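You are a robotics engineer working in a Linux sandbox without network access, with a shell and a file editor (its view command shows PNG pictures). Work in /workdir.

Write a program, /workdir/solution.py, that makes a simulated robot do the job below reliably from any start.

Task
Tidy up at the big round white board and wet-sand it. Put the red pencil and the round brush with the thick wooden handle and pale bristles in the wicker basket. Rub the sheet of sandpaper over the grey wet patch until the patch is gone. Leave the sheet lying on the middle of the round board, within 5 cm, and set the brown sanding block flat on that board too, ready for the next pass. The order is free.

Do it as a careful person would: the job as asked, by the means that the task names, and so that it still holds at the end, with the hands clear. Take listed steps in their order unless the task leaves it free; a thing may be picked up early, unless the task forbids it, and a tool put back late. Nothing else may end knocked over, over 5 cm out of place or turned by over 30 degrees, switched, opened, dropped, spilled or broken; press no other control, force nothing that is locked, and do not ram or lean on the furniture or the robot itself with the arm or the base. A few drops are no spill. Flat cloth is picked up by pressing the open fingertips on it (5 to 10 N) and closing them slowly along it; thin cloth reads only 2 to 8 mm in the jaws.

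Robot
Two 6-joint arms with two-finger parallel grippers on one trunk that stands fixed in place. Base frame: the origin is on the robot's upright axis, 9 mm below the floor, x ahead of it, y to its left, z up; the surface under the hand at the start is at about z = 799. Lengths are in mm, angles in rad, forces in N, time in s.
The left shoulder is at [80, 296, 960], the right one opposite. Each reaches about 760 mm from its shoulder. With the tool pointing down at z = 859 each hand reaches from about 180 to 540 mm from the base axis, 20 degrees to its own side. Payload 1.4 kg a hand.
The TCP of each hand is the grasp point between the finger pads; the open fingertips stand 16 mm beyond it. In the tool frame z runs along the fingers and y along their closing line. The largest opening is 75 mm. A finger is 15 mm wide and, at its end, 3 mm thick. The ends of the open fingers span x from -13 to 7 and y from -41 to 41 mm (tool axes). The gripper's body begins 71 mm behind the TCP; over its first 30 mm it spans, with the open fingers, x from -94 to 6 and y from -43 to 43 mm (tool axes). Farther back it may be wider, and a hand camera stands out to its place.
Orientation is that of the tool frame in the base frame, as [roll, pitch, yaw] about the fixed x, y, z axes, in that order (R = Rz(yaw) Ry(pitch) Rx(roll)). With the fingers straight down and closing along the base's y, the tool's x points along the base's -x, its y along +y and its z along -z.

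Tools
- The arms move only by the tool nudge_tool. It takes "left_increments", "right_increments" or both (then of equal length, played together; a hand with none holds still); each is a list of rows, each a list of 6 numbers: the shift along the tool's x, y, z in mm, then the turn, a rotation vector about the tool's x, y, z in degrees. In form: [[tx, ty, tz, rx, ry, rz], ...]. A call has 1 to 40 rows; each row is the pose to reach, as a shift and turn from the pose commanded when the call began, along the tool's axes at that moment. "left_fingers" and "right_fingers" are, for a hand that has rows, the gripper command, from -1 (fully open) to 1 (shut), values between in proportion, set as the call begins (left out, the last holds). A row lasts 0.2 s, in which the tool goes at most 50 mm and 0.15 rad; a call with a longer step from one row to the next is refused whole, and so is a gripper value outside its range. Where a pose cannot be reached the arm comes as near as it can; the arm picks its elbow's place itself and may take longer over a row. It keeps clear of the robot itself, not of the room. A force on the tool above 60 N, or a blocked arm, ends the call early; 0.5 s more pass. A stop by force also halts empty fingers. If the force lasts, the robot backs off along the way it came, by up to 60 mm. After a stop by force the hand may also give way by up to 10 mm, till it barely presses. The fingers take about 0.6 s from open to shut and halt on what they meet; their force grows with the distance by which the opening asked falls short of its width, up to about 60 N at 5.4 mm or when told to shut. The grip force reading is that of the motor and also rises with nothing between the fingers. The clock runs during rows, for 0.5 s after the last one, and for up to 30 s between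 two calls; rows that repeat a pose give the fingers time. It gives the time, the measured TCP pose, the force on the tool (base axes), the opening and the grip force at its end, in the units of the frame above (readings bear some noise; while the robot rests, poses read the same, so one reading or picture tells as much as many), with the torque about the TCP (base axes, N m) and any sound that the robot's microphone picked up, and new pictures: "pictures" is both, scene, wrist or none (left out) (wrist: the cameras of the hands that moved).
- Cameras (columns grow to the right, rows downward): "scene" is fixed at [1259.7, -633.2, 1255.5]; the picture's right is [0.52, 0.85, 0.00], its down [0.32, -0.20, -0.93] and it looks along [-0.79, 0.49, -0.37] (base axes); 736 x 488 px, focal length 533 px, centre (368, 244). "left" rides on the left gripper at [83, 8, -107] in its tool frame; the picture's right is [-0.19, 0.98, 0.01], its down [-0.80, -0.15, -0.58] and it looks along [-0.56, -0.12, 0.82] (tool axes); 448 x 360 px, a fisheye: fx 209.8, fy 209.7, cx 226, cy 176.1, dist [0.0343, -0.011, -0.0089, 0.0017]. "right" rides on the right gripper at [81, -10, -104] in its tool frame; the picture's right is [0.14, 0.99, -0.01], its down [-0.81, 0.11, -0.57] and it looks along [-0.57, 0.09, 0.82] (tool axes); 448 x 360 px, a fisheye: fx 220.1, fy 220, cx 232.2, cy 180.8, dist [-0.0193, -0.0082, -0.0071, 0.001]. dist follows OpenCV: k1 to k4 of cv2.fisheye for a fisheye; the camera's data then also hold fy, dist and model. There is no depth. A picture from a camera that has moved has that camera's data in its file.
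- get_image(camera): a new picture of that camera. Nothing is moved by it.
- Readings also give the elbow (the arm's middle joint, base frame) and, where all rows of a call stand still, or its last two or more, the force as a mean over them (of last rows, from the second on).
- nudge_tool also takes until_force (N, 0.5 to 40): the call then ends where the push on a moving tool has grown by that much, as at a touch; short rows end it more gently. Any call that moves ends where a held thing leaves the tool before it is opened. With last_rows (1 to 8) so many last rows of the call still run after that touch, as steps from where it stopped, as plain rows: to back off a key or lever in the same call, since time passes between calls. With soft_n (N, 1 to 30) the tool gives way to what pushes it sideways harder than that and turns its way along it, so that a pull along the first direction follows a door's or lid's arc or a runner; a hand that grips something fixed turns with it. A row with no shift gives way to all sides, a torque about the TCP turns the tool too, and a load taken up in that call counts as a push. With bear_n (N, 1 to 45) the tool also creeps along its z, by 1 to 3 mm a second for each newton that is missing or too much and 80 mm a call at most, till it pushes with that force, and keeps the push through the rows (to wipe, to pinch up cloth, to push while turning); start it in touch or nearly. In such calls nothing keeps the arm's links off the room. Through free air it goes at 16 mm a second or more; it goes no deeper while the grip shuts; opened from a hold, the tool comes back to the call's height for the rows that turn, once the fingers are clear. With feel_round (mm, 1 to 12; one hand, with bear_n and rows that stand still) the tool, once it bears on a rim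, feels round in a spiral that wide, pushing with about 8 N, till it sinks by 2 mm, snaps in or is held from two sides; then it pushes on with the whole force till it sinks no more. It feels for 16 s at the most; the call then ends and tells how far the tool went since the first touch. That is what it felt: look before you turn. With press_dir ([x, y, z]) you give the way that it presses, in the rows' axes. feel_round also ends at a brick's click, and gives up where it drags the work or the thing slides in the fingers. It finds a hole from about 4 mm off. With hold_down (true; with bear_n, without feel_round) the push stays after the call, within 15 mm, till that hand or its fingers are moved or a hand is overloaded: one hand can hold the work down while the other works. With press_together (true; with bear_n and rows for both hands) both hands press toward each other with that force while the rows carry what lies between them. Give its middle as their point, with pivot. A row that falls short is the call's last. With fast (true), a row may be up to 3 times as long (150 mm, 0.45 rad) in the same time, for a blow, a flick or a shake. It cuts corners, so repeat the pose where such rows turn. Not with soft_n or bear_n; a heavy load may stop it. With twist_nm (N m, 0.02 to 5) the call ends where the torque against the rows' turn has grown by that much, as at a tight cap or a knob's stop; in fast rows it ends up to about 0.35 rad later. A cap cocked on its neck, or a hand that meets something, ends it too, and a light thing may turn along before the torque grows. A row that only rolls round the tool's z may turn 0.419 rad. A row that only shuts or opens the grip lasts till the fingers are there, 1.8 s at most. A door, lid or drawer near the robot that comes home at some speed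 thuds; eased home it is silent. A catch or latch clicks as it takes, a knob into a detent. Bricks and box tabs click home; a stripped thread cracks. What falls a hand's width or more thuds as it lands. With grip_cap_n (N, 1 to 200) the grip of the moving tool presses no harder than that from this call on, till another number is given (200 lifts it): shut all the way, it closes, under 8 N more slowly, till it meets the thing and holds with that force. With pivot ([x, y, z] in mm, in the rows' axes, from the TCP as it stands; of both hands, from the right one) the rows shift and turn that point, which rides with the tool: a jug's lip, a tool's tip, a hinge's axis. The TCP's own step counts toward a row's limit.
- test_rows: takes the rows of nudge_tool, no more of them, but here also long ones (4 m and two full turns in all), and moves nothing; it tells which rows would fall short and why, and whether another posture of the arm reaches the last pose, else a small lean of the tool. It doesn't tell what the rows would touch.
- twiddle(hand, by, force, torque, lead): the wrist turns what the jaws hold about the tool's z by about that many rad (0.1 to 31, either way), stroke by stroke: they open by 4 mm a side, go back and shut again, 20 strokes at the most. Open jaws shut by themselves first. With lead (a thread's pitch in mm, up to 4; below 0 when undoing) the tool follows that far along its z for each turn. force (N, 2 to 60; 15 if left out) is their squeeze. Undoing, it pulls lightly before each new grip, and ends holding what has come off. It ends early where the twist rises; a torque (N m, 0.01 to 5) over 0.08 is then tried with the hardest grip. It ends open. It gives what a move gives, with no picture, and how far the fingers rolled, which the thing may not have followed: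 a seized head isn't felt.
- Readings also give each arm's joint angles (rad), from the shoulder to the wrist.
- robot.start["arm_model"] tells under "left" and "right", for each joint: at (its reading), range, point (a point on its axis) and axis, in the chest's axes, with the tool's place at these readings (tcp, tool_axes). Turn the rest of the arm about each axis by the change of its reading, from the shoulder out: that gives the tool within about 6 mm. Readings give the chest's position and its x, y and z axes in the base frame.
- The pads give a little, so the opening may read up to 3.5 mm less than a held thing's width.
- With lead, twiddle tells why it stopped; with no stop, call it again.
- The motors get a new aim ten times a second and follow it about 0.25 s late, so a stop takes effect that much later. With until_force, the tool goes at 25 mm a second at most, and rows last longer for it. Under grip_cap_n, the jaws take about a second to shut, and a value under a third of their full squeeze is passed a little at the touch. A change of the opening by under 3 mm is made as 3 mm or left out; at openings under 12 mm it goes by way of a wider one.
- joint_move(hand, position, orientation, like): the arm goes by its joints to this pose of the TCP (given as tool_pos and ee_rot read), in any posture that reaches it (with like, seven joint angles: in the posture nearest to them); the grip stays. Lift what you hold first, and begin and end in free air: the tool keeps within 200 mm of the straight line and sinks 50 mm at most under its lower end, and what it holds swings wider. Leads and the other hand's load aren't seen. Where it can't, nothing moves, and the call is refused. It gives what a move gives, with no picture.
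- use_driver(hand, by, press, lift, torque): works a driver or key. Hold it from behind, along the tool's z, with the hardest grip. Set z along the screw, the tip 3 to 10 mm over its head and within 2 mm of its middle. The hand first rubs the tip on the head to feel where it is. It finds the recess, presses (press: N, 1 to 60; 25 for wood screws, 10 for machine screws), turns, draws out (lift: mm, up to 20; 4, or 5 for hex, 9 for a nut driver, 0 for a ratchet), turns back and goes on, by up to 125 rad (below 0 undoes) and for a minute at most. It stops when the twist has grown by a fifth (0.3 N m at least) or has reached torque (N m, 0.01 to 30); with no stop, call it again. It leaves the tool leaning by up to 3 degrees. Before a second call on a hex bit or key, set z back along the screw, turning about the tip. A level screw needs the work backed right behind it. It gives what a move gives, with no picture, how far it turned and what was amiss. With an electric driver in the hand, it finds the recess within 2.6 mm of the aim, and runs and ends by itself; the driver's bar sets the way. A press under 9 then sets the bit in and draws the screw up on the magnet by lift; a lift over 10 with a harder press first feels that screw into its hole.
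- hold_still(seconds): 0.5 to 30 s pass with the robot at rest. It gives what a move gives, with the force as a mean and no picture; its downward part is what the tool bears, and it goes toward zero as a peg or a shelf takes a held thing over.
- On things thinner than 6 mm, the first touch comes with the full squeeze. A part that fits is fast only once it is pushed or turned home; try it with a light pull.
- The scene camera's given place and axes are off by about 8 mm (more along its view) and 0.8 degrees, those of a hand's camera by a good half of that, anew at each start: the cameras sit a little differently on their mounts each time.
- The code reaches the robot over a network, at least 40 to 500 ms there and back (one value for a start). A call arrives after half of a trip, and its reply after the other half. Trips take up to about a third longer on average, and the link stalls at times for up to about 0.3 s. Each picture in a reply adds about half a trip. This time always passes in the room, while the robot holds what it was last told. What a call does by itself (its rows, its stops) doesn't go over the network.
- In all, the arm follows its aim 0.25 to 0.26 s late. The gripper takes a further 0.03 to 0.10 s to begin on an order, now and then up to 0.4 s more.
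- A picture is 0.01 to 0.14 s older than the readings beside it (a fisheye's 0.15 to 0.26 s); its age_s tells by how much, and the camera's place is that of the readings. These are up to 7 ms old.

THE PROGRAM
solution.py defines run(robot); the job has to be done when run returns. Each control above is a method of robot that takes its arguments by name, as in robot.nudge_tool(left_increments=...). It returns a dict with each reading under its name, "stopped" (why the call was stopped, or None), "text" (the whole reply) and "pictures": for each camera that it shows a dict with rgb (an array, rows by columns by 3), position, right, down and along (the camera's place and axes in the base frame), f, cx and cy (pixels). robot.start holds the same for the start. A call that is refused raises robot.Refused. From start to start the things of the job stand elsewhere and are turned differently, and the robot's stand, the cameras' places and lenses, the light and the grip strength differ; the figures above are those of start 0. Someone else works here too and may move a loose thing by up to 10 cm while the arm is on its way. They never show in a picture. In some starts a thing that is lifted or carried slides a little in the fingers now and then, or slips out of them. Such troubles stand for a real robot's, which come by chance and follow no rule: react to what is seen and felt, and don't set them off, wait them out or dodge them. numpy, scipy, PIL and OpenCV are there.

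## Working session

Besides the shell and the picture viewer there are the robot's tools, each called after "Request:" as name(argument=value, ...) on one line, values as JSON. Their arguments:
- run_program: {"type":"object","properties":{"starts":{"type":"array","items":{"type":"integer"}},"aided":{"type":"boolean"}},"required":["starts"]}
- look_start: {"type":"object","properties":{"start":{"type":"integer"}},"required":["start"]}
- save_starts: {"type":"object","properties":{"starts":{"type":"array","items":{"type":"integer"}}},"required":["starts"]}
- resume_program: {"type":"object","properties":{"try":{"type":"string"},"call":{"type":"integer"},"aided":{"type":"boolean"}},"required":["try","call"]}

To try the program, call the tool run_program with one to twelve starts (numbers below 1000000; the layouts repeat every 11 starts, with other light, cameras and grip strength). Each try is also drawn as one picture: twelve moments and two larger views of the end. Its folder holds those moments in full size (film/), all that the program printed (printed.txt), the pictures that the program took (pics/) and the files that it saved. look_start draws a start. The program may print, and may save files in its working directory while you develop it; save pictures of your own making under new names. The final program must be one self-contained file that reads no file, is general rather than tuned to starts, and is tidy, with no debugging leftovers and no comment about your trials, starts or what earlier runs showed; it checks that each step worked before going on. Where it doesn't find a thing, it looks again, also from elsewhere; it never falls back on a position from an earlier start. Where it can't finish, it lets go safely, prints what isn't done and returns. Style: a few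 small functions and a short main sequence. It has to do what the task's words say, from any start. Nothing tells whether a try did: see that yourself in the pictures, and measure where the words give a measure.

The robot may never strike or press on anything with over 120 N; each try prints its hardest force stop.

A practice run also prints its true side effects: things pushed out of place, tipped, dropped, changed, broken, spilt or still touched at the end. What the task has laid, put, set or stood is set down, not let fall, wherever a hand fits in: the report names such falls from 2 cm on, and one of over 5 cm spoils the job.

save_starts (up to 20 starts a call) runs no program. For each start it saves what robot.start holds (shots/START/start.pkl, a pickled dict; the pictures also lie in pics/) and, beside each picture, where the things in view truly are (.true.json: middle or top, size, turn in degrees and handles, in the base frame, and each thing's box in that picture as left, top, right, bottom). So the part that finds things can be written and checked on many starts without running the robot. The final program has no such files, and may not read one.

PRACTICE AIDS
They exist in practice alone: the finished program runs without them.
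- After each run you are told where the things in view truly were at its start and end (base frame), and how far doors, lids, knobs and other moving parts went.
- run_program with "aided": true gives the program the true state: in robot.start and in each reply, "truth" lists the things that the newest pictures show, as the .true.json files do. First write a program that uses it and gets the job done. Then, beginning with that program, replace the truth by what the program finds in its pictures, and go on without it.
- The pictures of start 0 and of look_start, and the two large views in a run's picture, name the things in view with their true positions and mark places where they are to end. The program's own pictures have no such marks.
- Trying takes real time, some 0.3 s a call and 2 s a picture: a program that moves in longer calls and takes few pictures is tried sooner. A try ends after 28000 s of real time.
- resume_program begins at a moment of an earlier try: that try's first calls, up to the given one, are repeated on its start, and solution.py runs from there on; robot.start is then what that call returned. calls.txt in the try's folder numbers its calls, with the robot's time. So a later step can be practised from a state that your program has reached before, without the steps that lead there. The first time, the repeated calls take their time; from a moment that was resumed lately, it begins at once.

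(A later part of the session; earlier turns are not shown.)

Request:
run_program(starts=[2006,2012,2013,2014,2015,2016,2017,2018,2019,2020,2021,2022])

```text
start 2006: the program ran to its end; ended at 358 s after 217 calls; force stops 0; side effects: none; picture: runs/038_start2006/film.png
truly, at the start (base frame, mm): pencil middle [511.0, -191.0, 823.0], turned 156.0 degrees; wicker basket middle [367.0, 125.0, 840.0], turned 87.0 degrees; round wax brush middle [565.0, -26.0, 813.0], turned 79.0 degrees; 220-grit sandpaper middle [363.0, -387.0, 820.0], its own corners [[424.0, -454.0, 819.0], [417.0, -314.0, 819.0], [302.0, -320.0, 819.0], [309.0, -459.0, 819.0]], 100% lying open; round board middle [476.0, -355.0, 806.0], turned 89.0 degrees; sanding block middle [323.0, -84.0, 809.0], turned 175.0 degrees; wax tin middle [404.0, 363.0, 926.0], turned 81.0 degrees; wax tin lid middle [403.0, 363.0, 959.0], turned 81.0 degrees; top coat tin lid middle [382.0, 400.0, 894.0], turned 69.0 degrees; top coat tin middle [382.0, 400.0, 843.0], turned 69.0 degrees; wood primer tin lid middle [464.0, 328.0, 894.0], turned 47.0 degrees; wood primer tin middle [464.0, 328.0, 843.0], turned 47.0 degrees; teal paint jar lid middle [559.0, 418.0, 850.0], turned 71.0 degrees; dark wax jar lid middle [480.0, 505.0, 861.0], turned -162.0 degrees; teal paint jar middle [559.0, 418.0, 824.0], turned 71.0 degrees; dark wax jar middle [480.0, 505.0, 830.0], turned -162.0 degrees
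truly, at the end (base frame, mm): pencil middle [359.0, 129.0, 821.0], turned -15.0 degrees; wicker basket middle [366.0, 125.0, 840.0], turned 87.0 degrees; round wax brush middle [356.0, 125.0, 836.0], turned -53.0 degrees; 220-grit sandpaper middle [470.0, -351.0, 819.0], its own corners [[516.0, -429.0, 819.0], [538.0, -291.0, 819.0], [425.0, -273.0, 819.0], [402.0, -411.0, 819.0]], 100% lying open; round board middle [476.0, -355.0, 806.0], turned 89.0 degrees; sanding block middle [467.0, -500.0, 834.0], turned -180.0 degrees; wax tin lid middle [403.0, 363.0, 959.0], turned 81.0 degrees; wax tin middle [404.0, 363.0, 926.0], turned 81.0 degrees; top coat tin lid middle [382.0, 400.0, 894.0], turned 69.0 degrees; top coat tin middle [382.0, 400.0, 843.0], turned 69.0 degrees; wood primer tin lid middle [464.0, 328.0, 894.0], turned 47.0 degrees; dark wax jar lid middle [480.0, 505.0, 861.0], turned -162.0 degrees; wood primer tin middle [464.0, 328.0, 843.0], turned 47.0 degrees; dark wax jar middle [480.0, 505.0, 830.0], turned -162.0 degrees; teal paint jar lid middle [559.0, 418.0, 850.0], turned 71.0 degrees; teal paint jar middle [559.0, 418.0, 824.0], turned 71.0 degrees
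truly, parts that move: dryer heat switch slides from 0 (shut) to 14 (open) mm: 14 at the start, 14 to 14 on the way, 14 at the end; dryer speed switch slides from 0 (shut) to 14 (open) mm: 0 at the start, 0 to 0 on the way, 0 at the end; spray trigger turns from 0 (shut) to 18 (open) degrees: -0 at the start, -0 to -0 on the way, -0 at the end
Looking again: stopped in row 5 (right hand): the held thing left the tool; the commanded pose is now the measured one
Done: put the pencil in the basket
Done: put the round brush in the basket
Done: sand the wet patch away
Done: leave the sheet on the middle of the board
Done: set the sanding block on the board

start 2012: the program ran to its end; ended at 277 s after 169 calls; force stops 0; side effects: none; picture: runs/038_start2012/film.png
truly, at the start (base frame, mm): pencil middle [445.0, -217.0, 810.0], turned 4.0 degrees; wicker basket middle [382.0, 117.0, 826.0], turned 6.0 degrees; round wax brush middle [532.0, -43.0, 799.0], turned 78.0 degrees; 220-grit sandpaper middle [318.0, -390.0, 806.0], its own corners [[374.0, -462.0, 806.0], [377.0, -322.0, 806.0], [262.0, -319.0, 806.0], [259.0, -459.0, 806.0]], 100% lying open; round board middle [433.0, -367.0, 793.0], turned 84.0 degrees; sanding block middle [297.0, -97.0, 796.0], turned 168.0 degrees; wood primer tin lid middle [471.0, 315.0, 881.0], turned 42.0 degrees; wax tin middle [414.0, 354.0, 913.0], turned 76.0 degrees; wood primer tin middle [471.0, 315.0, 830.0], turned 42.0 degrees; wax tin lid middle [414.0, 354.0, 945.0], turned 76.0 degrees; top coat tin lid middle [395.0, 392.0, 881.0], turned 64.0 degrees; top coat tin middle [395.0, 392.0, 830.0], turned 64.0 degrees; teal paint jar lid middle [549.0, 364.0, 837.0], turned 61.0 degrees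; teal paint jar middle [549.0, 364.0, 811.0], turned 61.0 degrees; dark wax jar lid middle [442.0, 483.0, 852.0], turned -109.0 degrees; spray bottle middle [646.0, 90.0, 857.0], turned 84.0 degrees
truly, at the end (base frame, mm): pencil middle [367.0, 121.0, 805.0], turned 155.0 degrees; wicker basket middle [361.0, 127.0, 826.0], turned 3.0 degrees; round wax brush middle [365.0, 121.0, 820.0], turned 38.0 degrees; 220-grit sandpaper middle [415.0, -358.0, 806.0], its own corners [[441.0, -445.0, 806.0], [495.0, -316.0, 806.0], [389.0, -272.0, 806.0], [335.0, -400.0, 806.0]], 100% lying open; round board middle [433.0, -367.0, 793.0], turned 84.0 degrees; sanding block middle [433.0, -517.0, 821.0], turned 180.0 degrees; wax tin lid middle [414.0, 354.0, 945.0], turned 76.0 degrees; top coat tin lid middle [395.0, 392.0, 881.0], turned 64.0 degrees; wax tin middle [414.0, 354.0, 913.0], turned 76.0 degrees; top coat tin middle [395.0, 392.0, 830.0], turned 64.0 degrees; dark wax jar lid middle [442.0, 483.0, 852.0], turned -109.0 degrees; wood primer tin lid middle [471.0, 315.0, 881.0], turned 42.0 degrees; dark wax jar middle [442.0, 483.0, 819.0], turned -109.0 degrees; wood primer tin middle [471.0, 315.0, 830.0], turned 42.0 degrees; teal paint jar lid middle [549.0, 364.0, 837.0], turned 61.0 degrees; teal paint jar middle [549.0, 364.0, 811.0], turned 61.0 degrees
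truly, parts that move: dryer heat switch slides from 0 (shut) to 14 (open) mm: 14 at the start, 14 to 14 on the way, 14 at the end; dryer speed switch slides from 0 (shut) to 14 (open) mm: 0 at the start, 0 to 0 on the way, 0 at the end; spray trigger turns from 0 (shut) to 18 (open) degrees: -0 at the start, -0 to -0 on the way, -0 at the end
Done: put the pencil in the basket
Done: put the round brush in the basket
Done: sand the wet patch away
Done: leave the sheet on the middle of the board
Done: set the sanding block on the board

start 2013: the program ran to its end; ended at 298 s after 178 calls; force stops 0; side effects: none; picture: runs/038_start2013/film.png
truly, at the start (base frame, mm): pencil middle [544.0, -111.0, 828.0], turned 9.0 degrees; wicker basket middle [392.0, 159.0, 845.0], turned 98.0 degrees; round wax brush middle [556.0, 47.0, 818.0], turned -92.0 degrees; 220-grit sandpaper middle [426.0, -341.0, 825.0], its own corners [[494.0, -402.0, 824.0], [472.0, -263.0, 824.0], [358.0, -281.0, 824.0], [380.0, -420.0, 824.0]], 100% lying open; round board middle [535.0, -298.0, 811.0], turned 95.0 degrees; sanding block middle [352.0, -46.0, 814.0], turned -160.0 degrees; wood primer tin lid middle [449.0, 380.0, 899.0], turned 53.0 degrees; wood primer tin middle [449.0, 380.0, 848.0], turned 53.0 degrees; wax tin middle [385.0, 408.0, 931.0], turned 87.0 degrees; wax tin lid middle [385.0, 408.0, 964.0], turned 87.0 degrees; top coat tin middle [360.0, 442.0, 848.0], turned 75.0 degrees; spray bottle middle [661.0, 190.0, 875.0], turned 95.0 degrees; teal paint jar lid middle [518.0, 478.0, 855.0], turned 108.0 degrees; dryer heat switch middle [466.0, -576.0, 819.0], slid to 14.0 (shut 0.0, open 14.0); spray head middle [670.0, 191.0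, 962.0], turned 95.0 degrees; teal paint jar middle [518.0, 478.0, 829.0], turned 108.0 degrees
truly, at the end (base frame, mm): pencil middle [389.0, 161.0, 827.0], turned -30.0 degrees; wicker basket middle [385.0, 161.0, 845.0], turned 98.0 degrees; round wax brush middle [368.0, 159.0, 840.0], turned -55.0 degrees; 220-grit sandpaper middle [518.0, -291.0, 824.0], its own corners [[579.0, -358.0, 824.0], [571.0, -218.0, 824.0], [457.0, -224.0, 824.0], [464.0, -364.0, 824.0]], 100% lying open; round board middle [535.0, -298.0, 811.0], turned 95.0 degrees; sanding block middle [536.0, -443.0, 839.0], turned -179.0 degrees; wax tin lid middle [385.0, 408.0, 964.0], turned 87.0 degrees; wax tin middle [385.0, 408.0, 931.0], turned 87.0 degrees; top coat tin lid middle [360.0, 442.0, 899.0], turned 75.0 degrees; dark wax jar lid middle [351.0, 544.0, 874.0], turned -104.0 degrees; top coat tin middle [360.0, 442.0, 848.0], turned 75.0 degrees; wood primer tin lid middle [449.0, 380.0, 899.0], turned 53.0 degrees; dark wax jar middle [351.0, 544.0, 839.0], turned -104.0 degrees; wood primer tin middle [449.0, 380.0, 848.0], turned 53.0 degrees; teal paint jar lid middle [518.0, 478.0, 855.0], turned 108.0 degrees; teal paint jar middle [518.0, 478.0, 829.0], turned 108.0 degrees
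truly, parts that move: dryer heat switch slides from 0 (shut) to 14 (open) mm: 14 at the start, 14 to 14 on the way, 14 at the end; spray trigger turns from 0 (shut) to 18 (open) degrees: -0 at the start, -0 to -0 on the way, -0 at the end; dryer speed switch slides from 0 (shut) to 14 (open) mm: 0 at the start, 0 to 0 on the way, 0 at the end
Done: put the pencil in the basket
Done: put the round brush in the basket
Done: sand the wet patch away
Done: leave the sheet on the middle of the board
Done: set the sanding block on the board

start 2014: the program ran to its end; ended at 339 s after 203 calls; force stops 0; side effects: none; picture: runs/038_start2014/film.png
truly, at the start (base frame, mm): pencil middle [495.0, -595.0, 822.0], turned -2.0 degrees; wicker basket middle [423.0, -253.0, 839.0], turned 89.0 degrees; round wax brush middle [523.0, -451.0, 812.0], turned 164.0 degrees; 220-grit sandpaper middle [361.0, -761.0, 819.0], its own corners [[416.0, -832.0, 819.0], [421.0, -693.0, 819.0], [306.0, -689.0, 819.0], [301.0, -829.0, 819.0]], 100% lying open; round board middle [476.0, -738.0, 806.0], turned 84.0 degrees; sanding block middle [336.0, -444.0, 808.0], turned -179.0 degrees; cotton rag middle [466.0, 418.0, 794.0], its own corners [[579.0, 295.0, 794.0], [588.0, 520.0, 796.0], [367.0, 532.0, 794.0], [358.0, 307.0, 794.0]], 100% lying open; dark wax jar lid middle [483.0, 124.0, 861.0], turned -125.0 degrees; dark wax jar middle [483.0, 124.0, 829.0], turned -125.0 degrees; white paint jar lid middle [643.0, 221.0, 881.0], turned 55.0 degrees; white paint jar middle [643.0, 221.0, 839.0], turned 55.0 degrees; top coat tin lid middle [442.0, 22.0, 893.0], turned 64.0 degrees; top coat tin middle [442.0, 22.0, 843.0], turned 64.0 degrees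; rinse pot middle [672.0, 424.0, 847.0], turned 84.0 degrees; wax tin middle [460.0, -16.0, 925.0], turned 76.0 degrees; wax tin lid middle [460.0, -16.0, 958.0], turned 76.0 degrees
truly, at the end (base frame, mm): pencil middle [407.0, -277.0, 820.0], turned 34.0 degrees; wicker basket middle [408.0, -259.0, 839.0], turned 88.0 degrees; round wax brush middle [415.0, -246.0, 830.0], turned -152.0 degrees; 220-grit sandpaper middle [466.0, -722.0, 819.0], its own corners [[536.0, -779.0, 819.0], [509.0, -642.0, 819.0], [396.0, -664.0, 819.0], [423.0, -802.0, 819.0]], 100% lying open; round board middle [476.0, -739.0, 806.0], turned 84.0 degrees; sanding block middle [319.0, -700.0, 833.0], turned 74.0 degrees; wax tin lid middle [460.0, -16.0, 958.0], turned 76.0 degrees; wax tin middle [460.0, -16.0, 925.0], turned 76.0 degrees; top coat tin lid middle [442.0, 22.0, 893.0], turned 64.0 degrees; wood primer tin lid middle [518.0, -56.0, 893.0], turned 42.0 degrees; top coat tin middle [442.0, 22.0, 843.0], turned 64.0 degrees; wood primer tin middle [518.0, -56.0, 843.0], turned 42.0 degrees; cotton rag middle [466.0, 418.0, 794.0], its own corners [[579.0, 295.0, 794.0], [588.0, 520.0, 796.0], [367.0, 532.0, 794.0], [358.0, 307.0, 794.0]], 100% lying open; dark wax jar lid middle [483.0, 124.0, 861.0], turned -125.0 degrees; dark wax jar middle [483.0, 124.0, 829.0], turned -125.0 degrees; teal paint jar lid middle [595.0, 21.0, 850.0], turned 83.0 degrees
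truly, parts that move: spray trigger turns from 0 (shut) to 18 (open) degrees: -0 at the start, -0 to -0 on the way, -0 at the end; dryer heat switch slides from 0 (shut) to 14 (open) mm: 14 at the start, 14 to 14 on the way, 14 at the end; dryer speed switch slides from 0 (shut) to 14 (open) mm: 0 at the start, 0 to 0 on the way, 0 at the end
Done: put the pencil in the basket
Done: put the round brush in the basket
Done: sand the wet patch away
Done: leave the sheet on the middle of the board
Done: set the sanding block on the board

start 2015: the program ran to its end; ended at 344 s after 190 calls; force stops 0; side effects: none; picture: runs/038_start2015/film.png
truly, at the start (base frame, mm): pencil middle [537.0, -139.0, 824.0], turned -161.0 degrees; wicker basket middle [406.0, 170.0, 841.0], turned 103.0 degrees; round wax brush middle [604.0, 22.0, 814.0], turned 84.0 degrees; 220-grit sandpaper middle [433.0, -354.0, 821.0], its own corners [[500.0, -416.0, 820.0], [481.0, -277.0, 820.0], [367.0, -292.0, 820.0], [386.0, -431.0, 820.0]], 100% lying open; round board middle [543.0, -313.0, 807.0], turned 94.0 degrees; sanding block middle [366.0, -49.0, 810.0], turned 177.0 degrees; wood primer tin lid middle [473.0, 367.0, 895.0], turned 52.0 degrees; wood primer tin middle [473.0, 367.0, 844.0], turned 52.0 degrees; wax tin middle [410.0, 397.0, 927.0], turned 86.0 degrees; wax tin lid middle [410.0, 397.0, 960.0], turned 86.0 degrees; top coat tin lid middle [386.0, 431.0, 895.0], turned 74.0 degrees; top coat tin middle [386.0, 431.0, 844.0], turned 74.0 degrees; spray bottle middle [681.0, 173.0, 871.0], turned 94.0 degrees; dryer heat switch middle [468.0, -589.0, 815.0], slid to 14.0 (shut 0.0, open 14.0); spray head middle [690.0, 173.0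, 958.0], turned 94.0 degrees; spray trigger middle [715.0, 175.0, 939.0], turned to -0.0 degrees (shut 0.0, open 18.0)
truly, at the end (base frame, mm): pencil middle [394.0, 170.0, 825.0], turned -58.0 degrees; wicker basket middle [406.0, 170.0, 841.0], turned 103.0 degrees; round wax brush middle [403.0, 162.0, 839.0], turned -122.0 degrees; 220-grit sandpaper middle [532.0, -304.0, 820.0], its own corners [[556.0, -391.0, 820.0], [613.0, -263.0, 820.0], [508.0, -217.0, 820.0], [451.0, -345.0, 820.0]], 100% lying open; round board middle [543.0, -313.0, 807.0], turned 94.0 degrees; sanding block middle [468.0, -441.0, 835.0], turned 148.0 degrees; wax tin lid middle [410.0, 397.0, 960.0], turned 86.0 degrees; wax tin middle [410.0, 397.0, 927.0], turned 86.0 degrees; top coat tin lid middle [386.0, 431.0, 895.0], turned 74.0 degrees; top coat tin middle [386.0, 431.0, 844.0], turned 74.0 degrees; wood primer tin lid middle [473.0, 367.0, 895.0], turned 52.0 degrees; dark wax jar lid middle [471.0, 534.0, 863.0], turned -96.0 degrees; wood primer tin middle [473.0, 367.0, 844.0], turned 52.0 degrees; dark wax jar middle [471.0, 534.0, 831.0], turned -96.0 degrees; teal paint jar lid middle [540.0, 461.0, 851.0], turned 130.0 degrees; white paint jar lid middle [565.0, 717.0, 882.0], turned 130.0 degrees
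truly, parts that move: dryer heat switch slides from 0 (shut) to 14 (open) mm: 14 at the start, 14 to 14 on the way, 14 at the end; spray trigger turns from 0 (shut) to 18 (open) degrees: -0 at the start, -0 to -0 on the way, -0 at the end; dryer speed switch slides from 0 (shut) to 14 (open) mm: 0 at the start, 0 to 0 on the way, 0 at the end
Done: put the pencil in the basket
Done: put the round brush in the basket
Done: sand the wet patch away
Done: leave the sheet on the middle of the board
Done: set the sanding block on the board

start 2016: the program ran to its end; ended at 575 s after 325 calls; force stops 0; side effects: paint cup was pushed out of place; picture: runs/038_start2016/film.png
truly, at the start (base frame, mm): pencil middle [463.0, -210.0, 822.0], turned -11.0 degrees; wicker basket middle [349.0, 119.0, 838.0], turned 80.0 degrees; round wax brush middle [545.0, -28.0, 811.0], turned -89.0 degrees; 220-grit sandpaper middle [341.0, -403.0, 818.0], its own corners [[402.0, -470.0, 818.0], [394.0, -330.0, 818.0], [279.0, -337.0, 818.0], [287.0, -477.0, 818.0]], 100% lying open; round board middle [453.0, -370.0, 805.0], turned 89.0 degrees; sanding block middle [269.0, -95.0, 808.0], turned -1.0 degrees; wood primer tin lid middle [433.0, 313.0, 893.0], turned 47.0 degrees; teal paint jar lid middle [500.0, 370.0, 849.0], turned 84.0 degrees; wood primer tin middle [433.0, 313.0, 842.0], turned 47.0 degrees; teal paint jar middle [500.0, 370.0, 823.0], turned 84.0 degrees; wax tin middle [372.0, 347.0, 925.0], turned 81.0 degrees; wax tin lid middle [372.0, 347.0, 958.0], turned 81.0 degrees; top coat tin lid middle [350.0, 383.0, 893.0], turned 69.0 degrees; top coat tin middle [350.0, 383.0, 842.0], turned 69.0 degrees; dark wax jar lid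 middle [428.0, 496.0, 861.0], turned -97.0 degrees; dark wax jar middle [428.0, 496.0, 829.0], turned -97.0 degrees
truly, at the end (base frame, mm): pencil middle [351.0, 126.0, 822.0], turned -44.0 degrees; wicker basket middle [349.0, 119.0, 838.0], turned 80.0 degrees; round wax brush middle [712.0, 57.0, 811.0], turned -3.0 degrees; 220-grit sandpaper middle [447.0, -367.0, 818.0], its own corners [[489.0, -447.0, 818.0], [518.0, -310.0, 818.0], [405.0, -286.0, 818.0], [377.0, -423.0, 818.0]], 100% lying open; round board middle [453.0, -370.0, 805.0], turned 89.0 degrees; sanding block middle [452.0, -519.0, 833.0], turned 0.0 degrees; wax tin lid middle [372.0, 347.0, 958.0], turned 81.0 degrees; top coat tin lid middle [350.0, 383.0, 893.0], turned 69.0 degrees; wax tin middle [372.0, 347.0, 925.0], turned 81.0 degrees; top coat tin middle [350.0, 383.0, 842.0], turned 69.0 degrees; dark wax jar lid middle [428.0, 496.0, 861.0], turned -97.0 degrees; wood primer tin lid middle [433.0, 313.0, 893.0], turned 47.0 degrees; dark wax jar middle [428.0, 496.0, 829.0], turned -97.0 degrees; wood primer tin middle [433.0, 313.0, 842.0], turned 47.0 degrees; teal paint jar lid middle [500.0, 370.0, 849.0], turned 84.0 degrees; teal paint jar middle [500.0, 370.0, 823.0], turned 84.0 degrees
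truly, parts that move: dryer heat switch slides from 0 (shut) to 14 (open) mm: 14 at the start, 14 to 14 on the way, 14 at the end; spray trigger turns from 0 (shut) to 18 (open) degrees: -0 at the start, -0 to -0 on the way, -0 at the end; dryer speed switch slides from 0 (shut) to 14 (open) mm: 0 at the start, 0 to 0 on the way, 0 at the end
Looking again: stopped in row 5 (right hand): the held thing left the tool; the commanded pose is now the measured one
Looking again: stopped in row 3 (right hand): the held thing left the tool; the commanded pose is now the measured one
Looking again: the fingers got no firm hold on the brush
Looking again: the brush was not found
Looking again: stopped in row 4 (right hand): the held thing left the tool; the commanded pose is now the measured one
Done: put the pencil in the basket
NOT done: put the round brush in the basket
Done: sand the wet patch away
Done: leave the sheet on the middle of the board
Done: set the sanding block on the board

start 2017: the program ran to its end; ended at 467 s after 268 calls; force stops 0; side effects: paint cup was pushed out of place; picture: runs/038_start2017/film.png
truly, at the start (base frame, mm): pencil middle [511.0, -191.0, 823.0], turned 156.0 degrees; wicker basket middle [367.0, 125.0, 840.0], turned 87.0 degrees; round wax brush middle [565.0, -26.0, 813.0], turned 79.0 degrees; 220-grit sandpaper middle [363.0, -387.0, 820.0], its own corners [[424.0, -454.0, 819.0], [417.0, -314.0, 819.0], [302.0, -320.0, 819.0], [309.0, -459.0, 819.0]], 100% lying open; round board middle [476.0, -355.0, 806.0], turned 89.0 degrees; sanding block middle [323.0, -84.0, 809.0], turned 175.0 degrees; wax tin middle [404.0, 363.0, 926.0], turned 81.0 degrees; wax tin lid middle [403.0, 363.0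, 959.0], turned 81.0 degrees; top coat tin lid middle [382.0, 400.0, 894.0], turned 69.0 degrees; top coat tin middle [382.0, 400.0, 843.0], turned 69.0 degrees; wood primer tin lid middle [464.0, 328.0, 894.0], turned 47.0 degrees; wood primer tin middle [464.0, 328.0, 843.0], turned 47.0 degrees; dark wax jar lid middle [480.0, 505.0, 861.0], turned -162.0 degrees; dryer heat switch middle [377.0, -624.0, 814.0], slid to 14.0 (shut 0.0, open 14.0); dryer speed switch middle [430.0, -651.0, 824.0], slid to 0.0 (shut 0.0, open 14.0); spray bottle middle [654.0, 117.0, 870.0], turned 89.0 degrees
truly, at the end (base frame, mm): pencil middle [359.0, 123.0, 822.0], turned 139.0 degrees; wicker basket middle [362.0, 121.0, 840.0], turned 87.0 degrees; round wax brush middle [365.0, 122.0, 836.0], turned 60.0 degrees; 220-grit sandpaper middle [462.0, -345.0, 819.0], its own corners [[471.0, -436.0, 819.0], [549.0, -319.0, 819.0], [453.0, -255.0, 819.0], [375.0, -372.0, 819.0]], 100% lying open; round board middle [476.0, -355.0, 806.0], turned 89.0 degrees; sanding block middle [432.0, -499.0, 834.0], turned 166.0 degrees; wax tin lid middle [403.0, 363.0, 959.0], turned 81.0 degrees; wax tin middle [404.0, 363.0, 926.0], turned 81.0 degrees; top coat tin lid middle [382.0, 400.0, 894.0], turned 69.0 degrees; top coat tin middle [382.0, 400.0, 843.0], turned 69.0 degrees; wood primer tin lid middle [464.0, 328.0, 894.0], turned 47.0 degrees; dark wax jar lid middle [480.0, 505.0, 861.0], turned -162.0 degrees; wood primer tin middle [464.0, 328.0, 843.0], turned 47.0 degrees; dark wax jar middle [480.0, 505.0, 830.0], turned -162.0 degrees; teal paint jar lid middle [559.0, 418.0, 850.0], turned 71.0 degrees; spray head middle [668.0, 124.0, 957.0], turned 91.0 degrees
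truly, parts that move: dryer heat switch slides from 0 (shut) to 14 (open) mm: 14 at the start, 14 to 14 on the way, 14 at the end; dryer speed switch slides from 0 (shut) to 14 (open) mm: 0 at the start, 0 to 0 on the way, 0 at the end; spray trigger turns from 0 (shut) to 18 (open) degrees: -0 at the start, -0 to -0 on the way, -0 at the end
Looking again: the pencil was not found
Looking again: stopped in row 7 (right hand): the held thing left the tool; the commanded pose is now the measured one
Looking again: the fingers got no firm hold on the brush
Done: put the pencil in the basket
Done: put the round brush in the basket
Done: sand the wet patch away
Done: leave the sheet on the middle of the board
Done: set the sanding block on the board

start 2018: the program ran to its end; ended at 408 s after 208 calls; force stops 0; side effects: none; picture: runs/038_start2018/film.png
truly, at the start (base frame, mm): pencil middle [522.0, -239.0, 828.0], turned -146.0 degrees; wicker basket middle [427.0, 73.0, 845.0], turned 96.0 degrees; round wax brush middle [609.0, -40.0, 818.0], turned 79.0 degrees; 220-grit sandpaper middle [381.0, -415.0, 825.0], its own corners [[439.0, -484.0, 825.0], [439.0, -344.0, 825.0], [324.0, -345.0, 825.0], [324.0, -485.0, 825.0]], 100% lying open; round board middle [496.0, -388.0, 812.0], turned 86.0 degrees; sanding block middle [350.0, -110.0, 814.0], turned 166.0 degrees; top coat tin middle [435.0, 370.0, 849.0], turned 66.0 degrees; wax tin middle [455.0, 333.0, 931.0], turned 78.0 degrees; wax tin lid middle [455.0, 333.0, 964.0], turned 78.0 degrees; wood primer tin lid middle [514.0, 295.0, 899.0], turned 44.0 degrees; wood primer tin middle [514.0, 295.0, 849.0], turned 44.0 degrees; dark wax jar lid middle [495.0,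 476.0, 864.0], turned -91.0 degrees; dark wax jar middle [495.0, 476.0, 834.0], turned -91.0 degrees; teal paint jar lid middle [602.0, 407.0, 856.0], turned 103.0 degrees; teal paint jar middle [602.0, 407.0, 830.0], turned 103.0 degrees; dryer heat switch middle [385.0, -653.0, 819.0], slid to 14.0 (shut 0.0, open 14.0)
truly, at the end (base frame, mm): pencil middle [432.0, 80.0, 827.0], turned -60.0 degrees; wicker basket middle [431.0, 83.0, 845.0], turned 95.0 degrees; round wax brush middle [436.0, 78.0, 841.0], turned 33.0 degrees; 220-grit sandpaper middle [473.0, -377.0, 825.0], its own corners [[500.0, -464.0, 825.0], [552.0, -334.0, 825.0], [445.0, -291.0, 825.0], [393.0, -421.0, 825.0]], 100% lying open; round board middle [496.0, -388.0, 812.0], turned 86.0 degrees; sanding block middle [459.0, -531.0, 839.0], turned 165.0 degrees; wax tin lid middle [455.0, 333.0, 964.0], turned 78.0 degrees; top coat tin lid middle [435.0, 370.0, 899.0], turned 66.0 degrees; wax tin middle [455.0, 333.0, 931.0], turned 78.0 degrees; top coat tin middle [435.0, 370.0, 849.0], turned 66.0 degrees; dark wax jar lid middle [495.0, 476.0, 864.0], turned -91.0 degrees; wood primer tin lid middle [514.0, 295.0, 899.0], turned 44.0 degrees; dark wax jar middle [495.0, 476.0, 834.0], turned -91.0 degrees; wood primer tin middle [514.0, 295.0, 849.0], turned 44.0 degrees
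truly, parts that move: dryer heat switch slides from 0 (shut) to 14 (open) mm: 14 at the start, 14 to 14 on the way, 14 at the end; dryer speed switch slides from 0 (shut) to 14 (open) mm: 0 at the start, 0 to 0 on the way, 0 at the end; spray trigger turns from 0 (shut) to 18 (open) degrees: -0 at the start, -0 to -0 on the way, -0 at the end
Looking again: stopped in row 5 (right hand): the held thing left the tool; the commanded pose is now the measured one
Done: put the pencil in the basket
Done: put the round brush in the basket
Done: sand the wet patch away
Done: leave the sheet on the middle of the board
Done: set the sanding block on the board

start 2019: the program ran to its end; ended at 280 s after 173 calls; force stops 0; side effects: none; picture: runs/038_start2019/film.png
truly, at the start (base frame, mm): pencil middle [514.0, -154.0, 819.0], turned 26.0 degrees; wicker basket middle [392.0, 181.0, 835.0], turned 89.0 degrees; round wax brush middle [581.0, 44.0, 808.0], turned 103.0 degrees; 220-grit sandpaper middle [402.0, -355.0, 815.0], its own corners [[465.0, -420.0, 815.0], [453.0, -280.0, 815.0], [338.0, -290.0, 815.0], [350.0, -429.0, 815.0]], 100% lying open; round board middle [513.0, -319.0, 802.0], turned 91.0 degrees; sanding block middle [305.0, -33.0, 805.0], turned 21.0 degrees; wood primer tin lid middle [478.0, 363.0, 890.0], turned 49.0 degrees; wood primer tin middle [478.0, 363.0, 839.0], turned 49.0 degrees; wax tin middle [416.0, 396.0, 922.0], turned 83.0 degrees; wax tin lid middle [416.0, 396.0, 954.0], turned 83.0 degrees; top coat tin middle [394.0, 432.0, 839.0], turned 71.0 degrees; spray bottle middle [675.0, 158.0, 866.0], turned 91.0 degrees; dryer heat switch middle [424.0, -592.0, 809.0], slid to 14.0 (shut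 0.0, open 14.0); spray head middle [684.0, 158.0, 953.0], turned 91.0 degrees; teal paint jar lid middle [549.0, 498.0, 846.0], turned 140.0 degrees; spray trigger middle [710.0, 159.0, 933.0], turned to -0.0 degrees (shut 0.0, open 18.0)
truly, at the end (base frame, mm): pencil middle [399.0, 181.0, 813.0], turned 138.0 degrees; wicker basket middle [392.0, 186.0, 835.0], turned 86.0 degrees; round wax brush middle [391.0, 186.0, 829.0], turned 93.0 degrees; 220-grit sandpaper middle [502.0, -318.0, 815.0], its own corners [[557.0, -390.0, 815.0], [562.0, -250.0, 815.0], [447.0, -246.0, 815.0], [442.0, -386.0, 815.0]], 100% lying open; round board middle [514.0, -320.0, 802.0], turned 91.0 degrees; sanding block middle [554.0, -464.0, 830.0], turned 14.0 degrees; wax tin lid middle [416.0, 396.0, 954.0], turned 83.0 degrees; wax tin middle [416.0, 396.0, 922.0], turned 83.0 degrees; top coat tin lid middle [394.0, 432.0, 890.0], turned 71.0 degrees; top coat tin middle [394.0, 432.0, 839.0], turned 71.0 degrees; dark wax jar lid middle [431.0, 525.0, 862.0], turned -136.0 degrees; wood primer tin lid middle [478.0, 363.0, 890.0], turned 49.0 degrees; dark wax jar middle [431.0, 525.0, 828.0], turned -136.0 degrees; wood primer tin middle [478.0, 363.0, 839.0], turned 49.0 degrees; teal paint jar lid middle [549.0, 498.0, 846.0], turned 140.0 degrees; spray head middle [684.0, 158.0, 953.0], turned 91.0 degrees
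truly, parts that move: dryer heat switch slides from 0 (shut) to 14 (open) mm: 14 at the start, 14 to 14 on the way, 14 at the end; spray trigger turns from 0 (shut) to 18 (open) degrees: -0 at the start, -0 to -0 on the way, -0 at the end; dryer speed switch slides from 0 (shut) to 14 (open) mm: 0 at the start, 0 to 0 on the way, 0 at the end
Done: put the pencil in the basket
Done: put the round brush in the basket
Done: sand the wet patch away
Done: leave the sheet on the middle of the board
Done: set the sanding block on the board

start 2020: the program ran to its end; ended at 363 s after 175 calls; force stops 0; side effects: none; picture: runs/038_start2020/film.png
truly, at the start (base frame, mm): pencil middle [504.0, -128.0, 825.0], turned 24.0 degrees; wicker basket middle [348.0, 150.0, 842.0], turned -12.0 degrees; round wax brush middle [572.0, 26.0, 815.0], turned -97.0 degrees; 220-grit sandpaper middle [387.0, -343.0, 822.0], its own corners [[452.0, -407.0, 822.0], [437.0, -268.0, 822.0], [323.0, -280.0, 822.0], [337.0, -419.0, 822.0]], 100% lying open; round board middle [499.0, -306.0, 809.0], turned 92.0 degrees; sanding block middle [329.0, -52.0, 812.0], turned -173.0 degrees; wood primer tin lid middle [450.0, 376.0, 897.0], turned 50.0 degrees; wood primer tin middle [450.0, 376.0, 846.0], turned 50.0 degrees; wax tin middle [388.0, 408.0, 929.0], turned 84.0 degrees; wax tin lid middle [388.0, 408.0, 961.0], turned 84.0 degrees; spray bottle middle [651.0, 175.0, 873.0], turned 92.0 degrees; teal paint jar lid middle [530.0, 509.0, 853.0], turned 81.0 degrees; spray head middle [660.0, 175.0, 960.0], turned 92.0 degrees; teal paint jar middle [530.0, 509.0, 827.0], turned 81.0 degrees; spray trigger middle [686.0, 176.0, 940.0], turned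 to -0.0 degrees (shut 0.0, open 18.0); dryer heat switch middle [415.0, -580.0, 816.0], slid to 14.0 (shut 0.0, open 14.0)
truly, at the end (base frame, mm): pencil middle [311.0, 103.0, 829.0], turned -4.0 degrees; wicker basket middle [331.0, 140.0, 842.0], turned -6.0 degrees; round wax brush middle [341.0, 149.0, 833.0], turned -165.0 degrees; 220-grit sandpaper middle [473.0, -302.0, 822.0], its own corners [[551.0, -348.0, 822.0], [502.0, -216.0, 822.0], [394.0, -257.0, 822.0], [443.0, -388.0, 822.0]], 100% lying open; round board middle [499.0, -306.0, 809.0], turned 92.0 degrees; sanding block middle [574.0, -173.0, 837.0], turned 149.0 degrees; wax tin lid middle [388.0, 408.0, 961.0], turned 84.0 degrees; wax tin middle [388.0, 408.0, 929.0], turned 84.0 degrees; top coat tin lid middle [365.0, 443.0, 897.0], turned 72.0 degrees; dark wax jar lid middle [354.0, 536.0, 864.0], turned -126.0 degrees; wood primer tin lid middle [450.0, 376.0, 897.0], turned 50.0 degrees; top coat tin middle [365.0, 443.0, 846.0], turned 72.0 degrees; dark wax jar middle [354.0, 536.0, 832.0], turned -126.0 degrees; wood primer tin middle [450.0, 376.0, 846.0], turned 50.0 degrees; teal paint jar lid middle [530.0, 509.0, 853.0], turned 81.0 degrees; white paint jar lid middle [514.0, 740.0, 884.0], turned 151.0 degrees
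truly, parts that move: spray trigger turns from 0 (shut) to 18 (open) degrees: -0 at the start, -0 to -0 on the way, -0 at the end; dryer heat switch slides from 0 (shut) to 14 (open) mm: 14 at the start, 14 to 14 on the way, 14 at the end; dryer speed switch slides from 0 (shut) to 14 (open) mm: 0 at the start, 0 to 0 on the way, 0 at the end
Done: put the pencil in the basket
Done: put the round brush in the basket
Done: sand the wet patch away
Done: leave the sheet on the middle of the board
Done: set the sanding block on the board

start 2021: the program ran to its end; ended at 294 s after 169 calls; force stops 0; side effects: none; picture: runs/038_start2021/film.png
truly, at the start (base frame, mm): pencil middle [459.0, -381.0, 818.0], turned -23.0 degrees; wicker basket middle [378.0, -51.0, 835.0], turned 79.0 degrees; round wax brush middle [566.0, -247.0, 808.0], turned 89.0 degrees; 220-grit sandpaper middle [336.0, -577.0, 815.0], its own corners [[393.0, -647.0, 814.0], [394.0, -507.0, 814.0], [279.0, -507.0, 814.0], [278.0, -647.0, 814.0]], 100% lying open; round board middle [451.0, -551.0, 801.0], turned 86.0 degrees; sanding block middle [319.0, -255.0, 804.0], turned 172.0 degrees; dark wax jar lid middle [481.0, 320.0, 863.0], turned -93.0 degrees; top coat tin lid middle [395.0, 207.0, 889.0], turned 66.0 degrees; dark wax jar middle [481.0, 320.0, 828.0], turned -93.0 degrees; top coat tin middle [395.0, 207.0, 838.0], turned 66.0 degrees; wax tin middle [415.0, 170.0, 921.0], turned 78.0 degrees; wax tin lid middle [415.0, 170.0, 954.0], turned 78.0 degrees; wood primer tin lid middle [473.0, 131.0, 889.0], turned 44.0 degrees; wood primer tin middle [473.0, 131.0, 838.0], turned 44.0 degrees; teal paint jar lid middle [548.0, 179.0, 845.0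], turned 92.0 degrees; teal paint jar middle [548.0, 179.0, 819.0], turned 92.0 degrees
truly, at the end (base frame, mm): pencil middle [371.0, -52.0, 817.0], turned 1.0 degrees; wicker basket middle [372.0, -52.0, 835.0], turned 78.0 degrees; round wax brush middle [377.0, -54.0, 831.0], turned -90.0 degrees; 220-grit sandpaper middle [433.0, -544.0, 814.0], its own corners [[495.0, -610.0, 814.0], [485.0, -470.0, 814.0], [370.0, -478.0, 814.0], [380.0, -618.0, 814.0]], 100% lying open; round board middle [451.0, -551.0, 801.0], turned 86.0 degrees; sanding block middle [531.0, -418.0, 829.0], turned 154.0 degrees; wax tin lid middle [415.0, 170.0, 954.0], turned 78.0 degrees; dark wax jar lid middle [481.0, 320.0, 863.0], turned -93.0 degrees; top coat tin lid middle [395.0, 207.0, 889.0], turned 66.0 degrees; wax tin middle [415.0, 170.0, 921.0], turned 78.0 degrees; wood primer tin lid middle [473.0, 131.0, 889.0], turned 44.0 degrees; dark wax jar middle [481.0, 320.0, 828.0], turned -93.0 degrees; top coat tin middle [395.0, 207.0, 838.0], turned 66.0 degrees; cotton rag middle [408.0, 604.0, 790.0], its own corners [[525.0, 484.0, 790.0], [527.0, 709.0, 792.0], [306.0, 715.0, 790.0], [303.0, 490.0, 790.0]], 100% lying open; wood primer tin middle [473.0, 131.0, 838.0], turned 44.0 degrees; spray head middle [662.0, -90.0, 952.0], turned 86.0 degrees
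truly, parts that move: dryer heat switch slides from 0 (shut) to 14 (open) mm: 14 at the start, 14 to 14 on the way, 14 at the end; dryer speed switch slides from 0 (shut) to 14 (open) mm: 0 at the start, 0 to 0 on the way, 0 at the end; spray trigger turns from 0 (shut) to 18 (open) degrees: -0 at the start, -0 to -0 on the way, -0 at the end
Done: put the pencil in the basket
Done: put the round brush in the basket
Done: sand the wet patch away
Done: leave the sheet on the middle of the board
Done: set the sanding block on the board

start 2022: the program ran to its end; ended at 353 s after 180 calls; force stops 0; side effects: none; picture: runs/038_start2022/film.png
truly, at the start (base frame, mm): pencil middle [553.0, -103.0, 822.0], turned -176.0 degrees; wicker basket middle [414.0, 211.0, 839.0], turned 95.0 degrees; round wax brush middle [612.0, 98.0, 812.0], turned 79.0 degrees; 220-grit sandpaper middle [458.0, -290.0, 819.0], its own corners [[526.0, -350.0, 819.0], [503.0, -212.0, 819.0], [389.0, -231.0, 819.0], [413.0, -369.0, 819.0]], 100% lying open; round board middle [566.0, -245.0, 806.0], turned 96.0 degrees; sanding block middle [359.0, 1.0, 808.0], turned -160.0 degrees; wood primer tin lid middle [471.0, 431.0, 894.0], turned 54.0 degrees; wood primer tin middle [471.0, 431.0, 843.0], turned 54.0 degrees; wax tin middle [407.0, 459.0, 926.0], turned 88.0 degrees; spray bottle middle [685.0, 245.0, 870.0], turned 96.0 degrees; wax tin lid middle [407.0, 459.0, 958.0], turned 88.0 degrees; spray head middle [695.0, 246.0, 956.0], turned 96.0 degrees; top coat tin middle [381.0, 492.0, 843.0], turned 76.0 degrees; teal paint jar lid middle [531.0, 526.0, 850.0], turned 139.0 degrees; spray trigger middle [720.0, 248.0, 937.0], turned to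 -0.0 degrees (shut 0.0, open 18.0); dryer heat switch middle [501.0, -525.0, 813.0], slid to 14.0 (shut 0.0, open 14.0)
truly, at the end (base frame, mm): pencil middle [400.0, 188.0, 823.0], turned -47.0 degrees; wicker basket middle [408.0, 206.0, 839.0], turned 96.0 degrees; round wax brush middle [407.0, 210.0, 832.0], turned -45.0 degrees; 220-grit sandpaper middle [544.0, -242.0, 819.0], its own corners [[553.0, -332.0, 819.0], [631.0, -216.0, 819.0], [536.0, -152.0, 819.0], [458.0, -268.0, 819.0]], 100% lying open; round board middle [566.0, -245.0, 806.0], turned 96.0 degrees; sanding block middle [570.0, -396.0, 833.0], turned 178.0 degrees; wax tin lid middle [407.0, 459.0, 958.0], turned 88.0 degrees; wax tin middle [407.0, 459.0, 926.0], turned 88.0 degrees; top coat tin lid middle [381.0, 492.0, 894.0], turned 76.0 degrees; wood primer tin lid middle [471.0, 431.0, 894.0], turned 54.0 degrees; top coat tin middle [381.0, 492.0, 843.0], turned 76.0 degrees; wood primer tin middle [471.0, 431.0, 843.0], turned 54.0 degrees; dark wax jar lid middle [432.0, 592.0, 861.0], turned -76.0 degrees; dark wax jar middle [432.0, 592.0, 829.0], turned -76.0 degrees; teal paint jar lid middle [531.0, 526.0, 850.0], turned 139.0 degrees; white paint jar lid middle [547.0, 721.0, 881.0], turned 121.0 degrees
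truly, parts that move: spray trigger turns from 0 (shut) to 18 (open) degrees: -0 at the start, -0 to -0 on the way, -0 at the end; dryer heat switch slides from 0 (shut) to 14 (open) mm: 14 at the start, 14 to 14 on the way, 14 at the end; dryer speed switch slides from 0 (shut) to 14 (open) mm: 0 at the start, 0 to 0 on the way, 0 at the end
Done: put the pencil in the basket
Done: put the round brush in the basket
Done: sand the wet patch away
Done: leave the sheet on the middle of the board
Done: set the sanding block on the board
```

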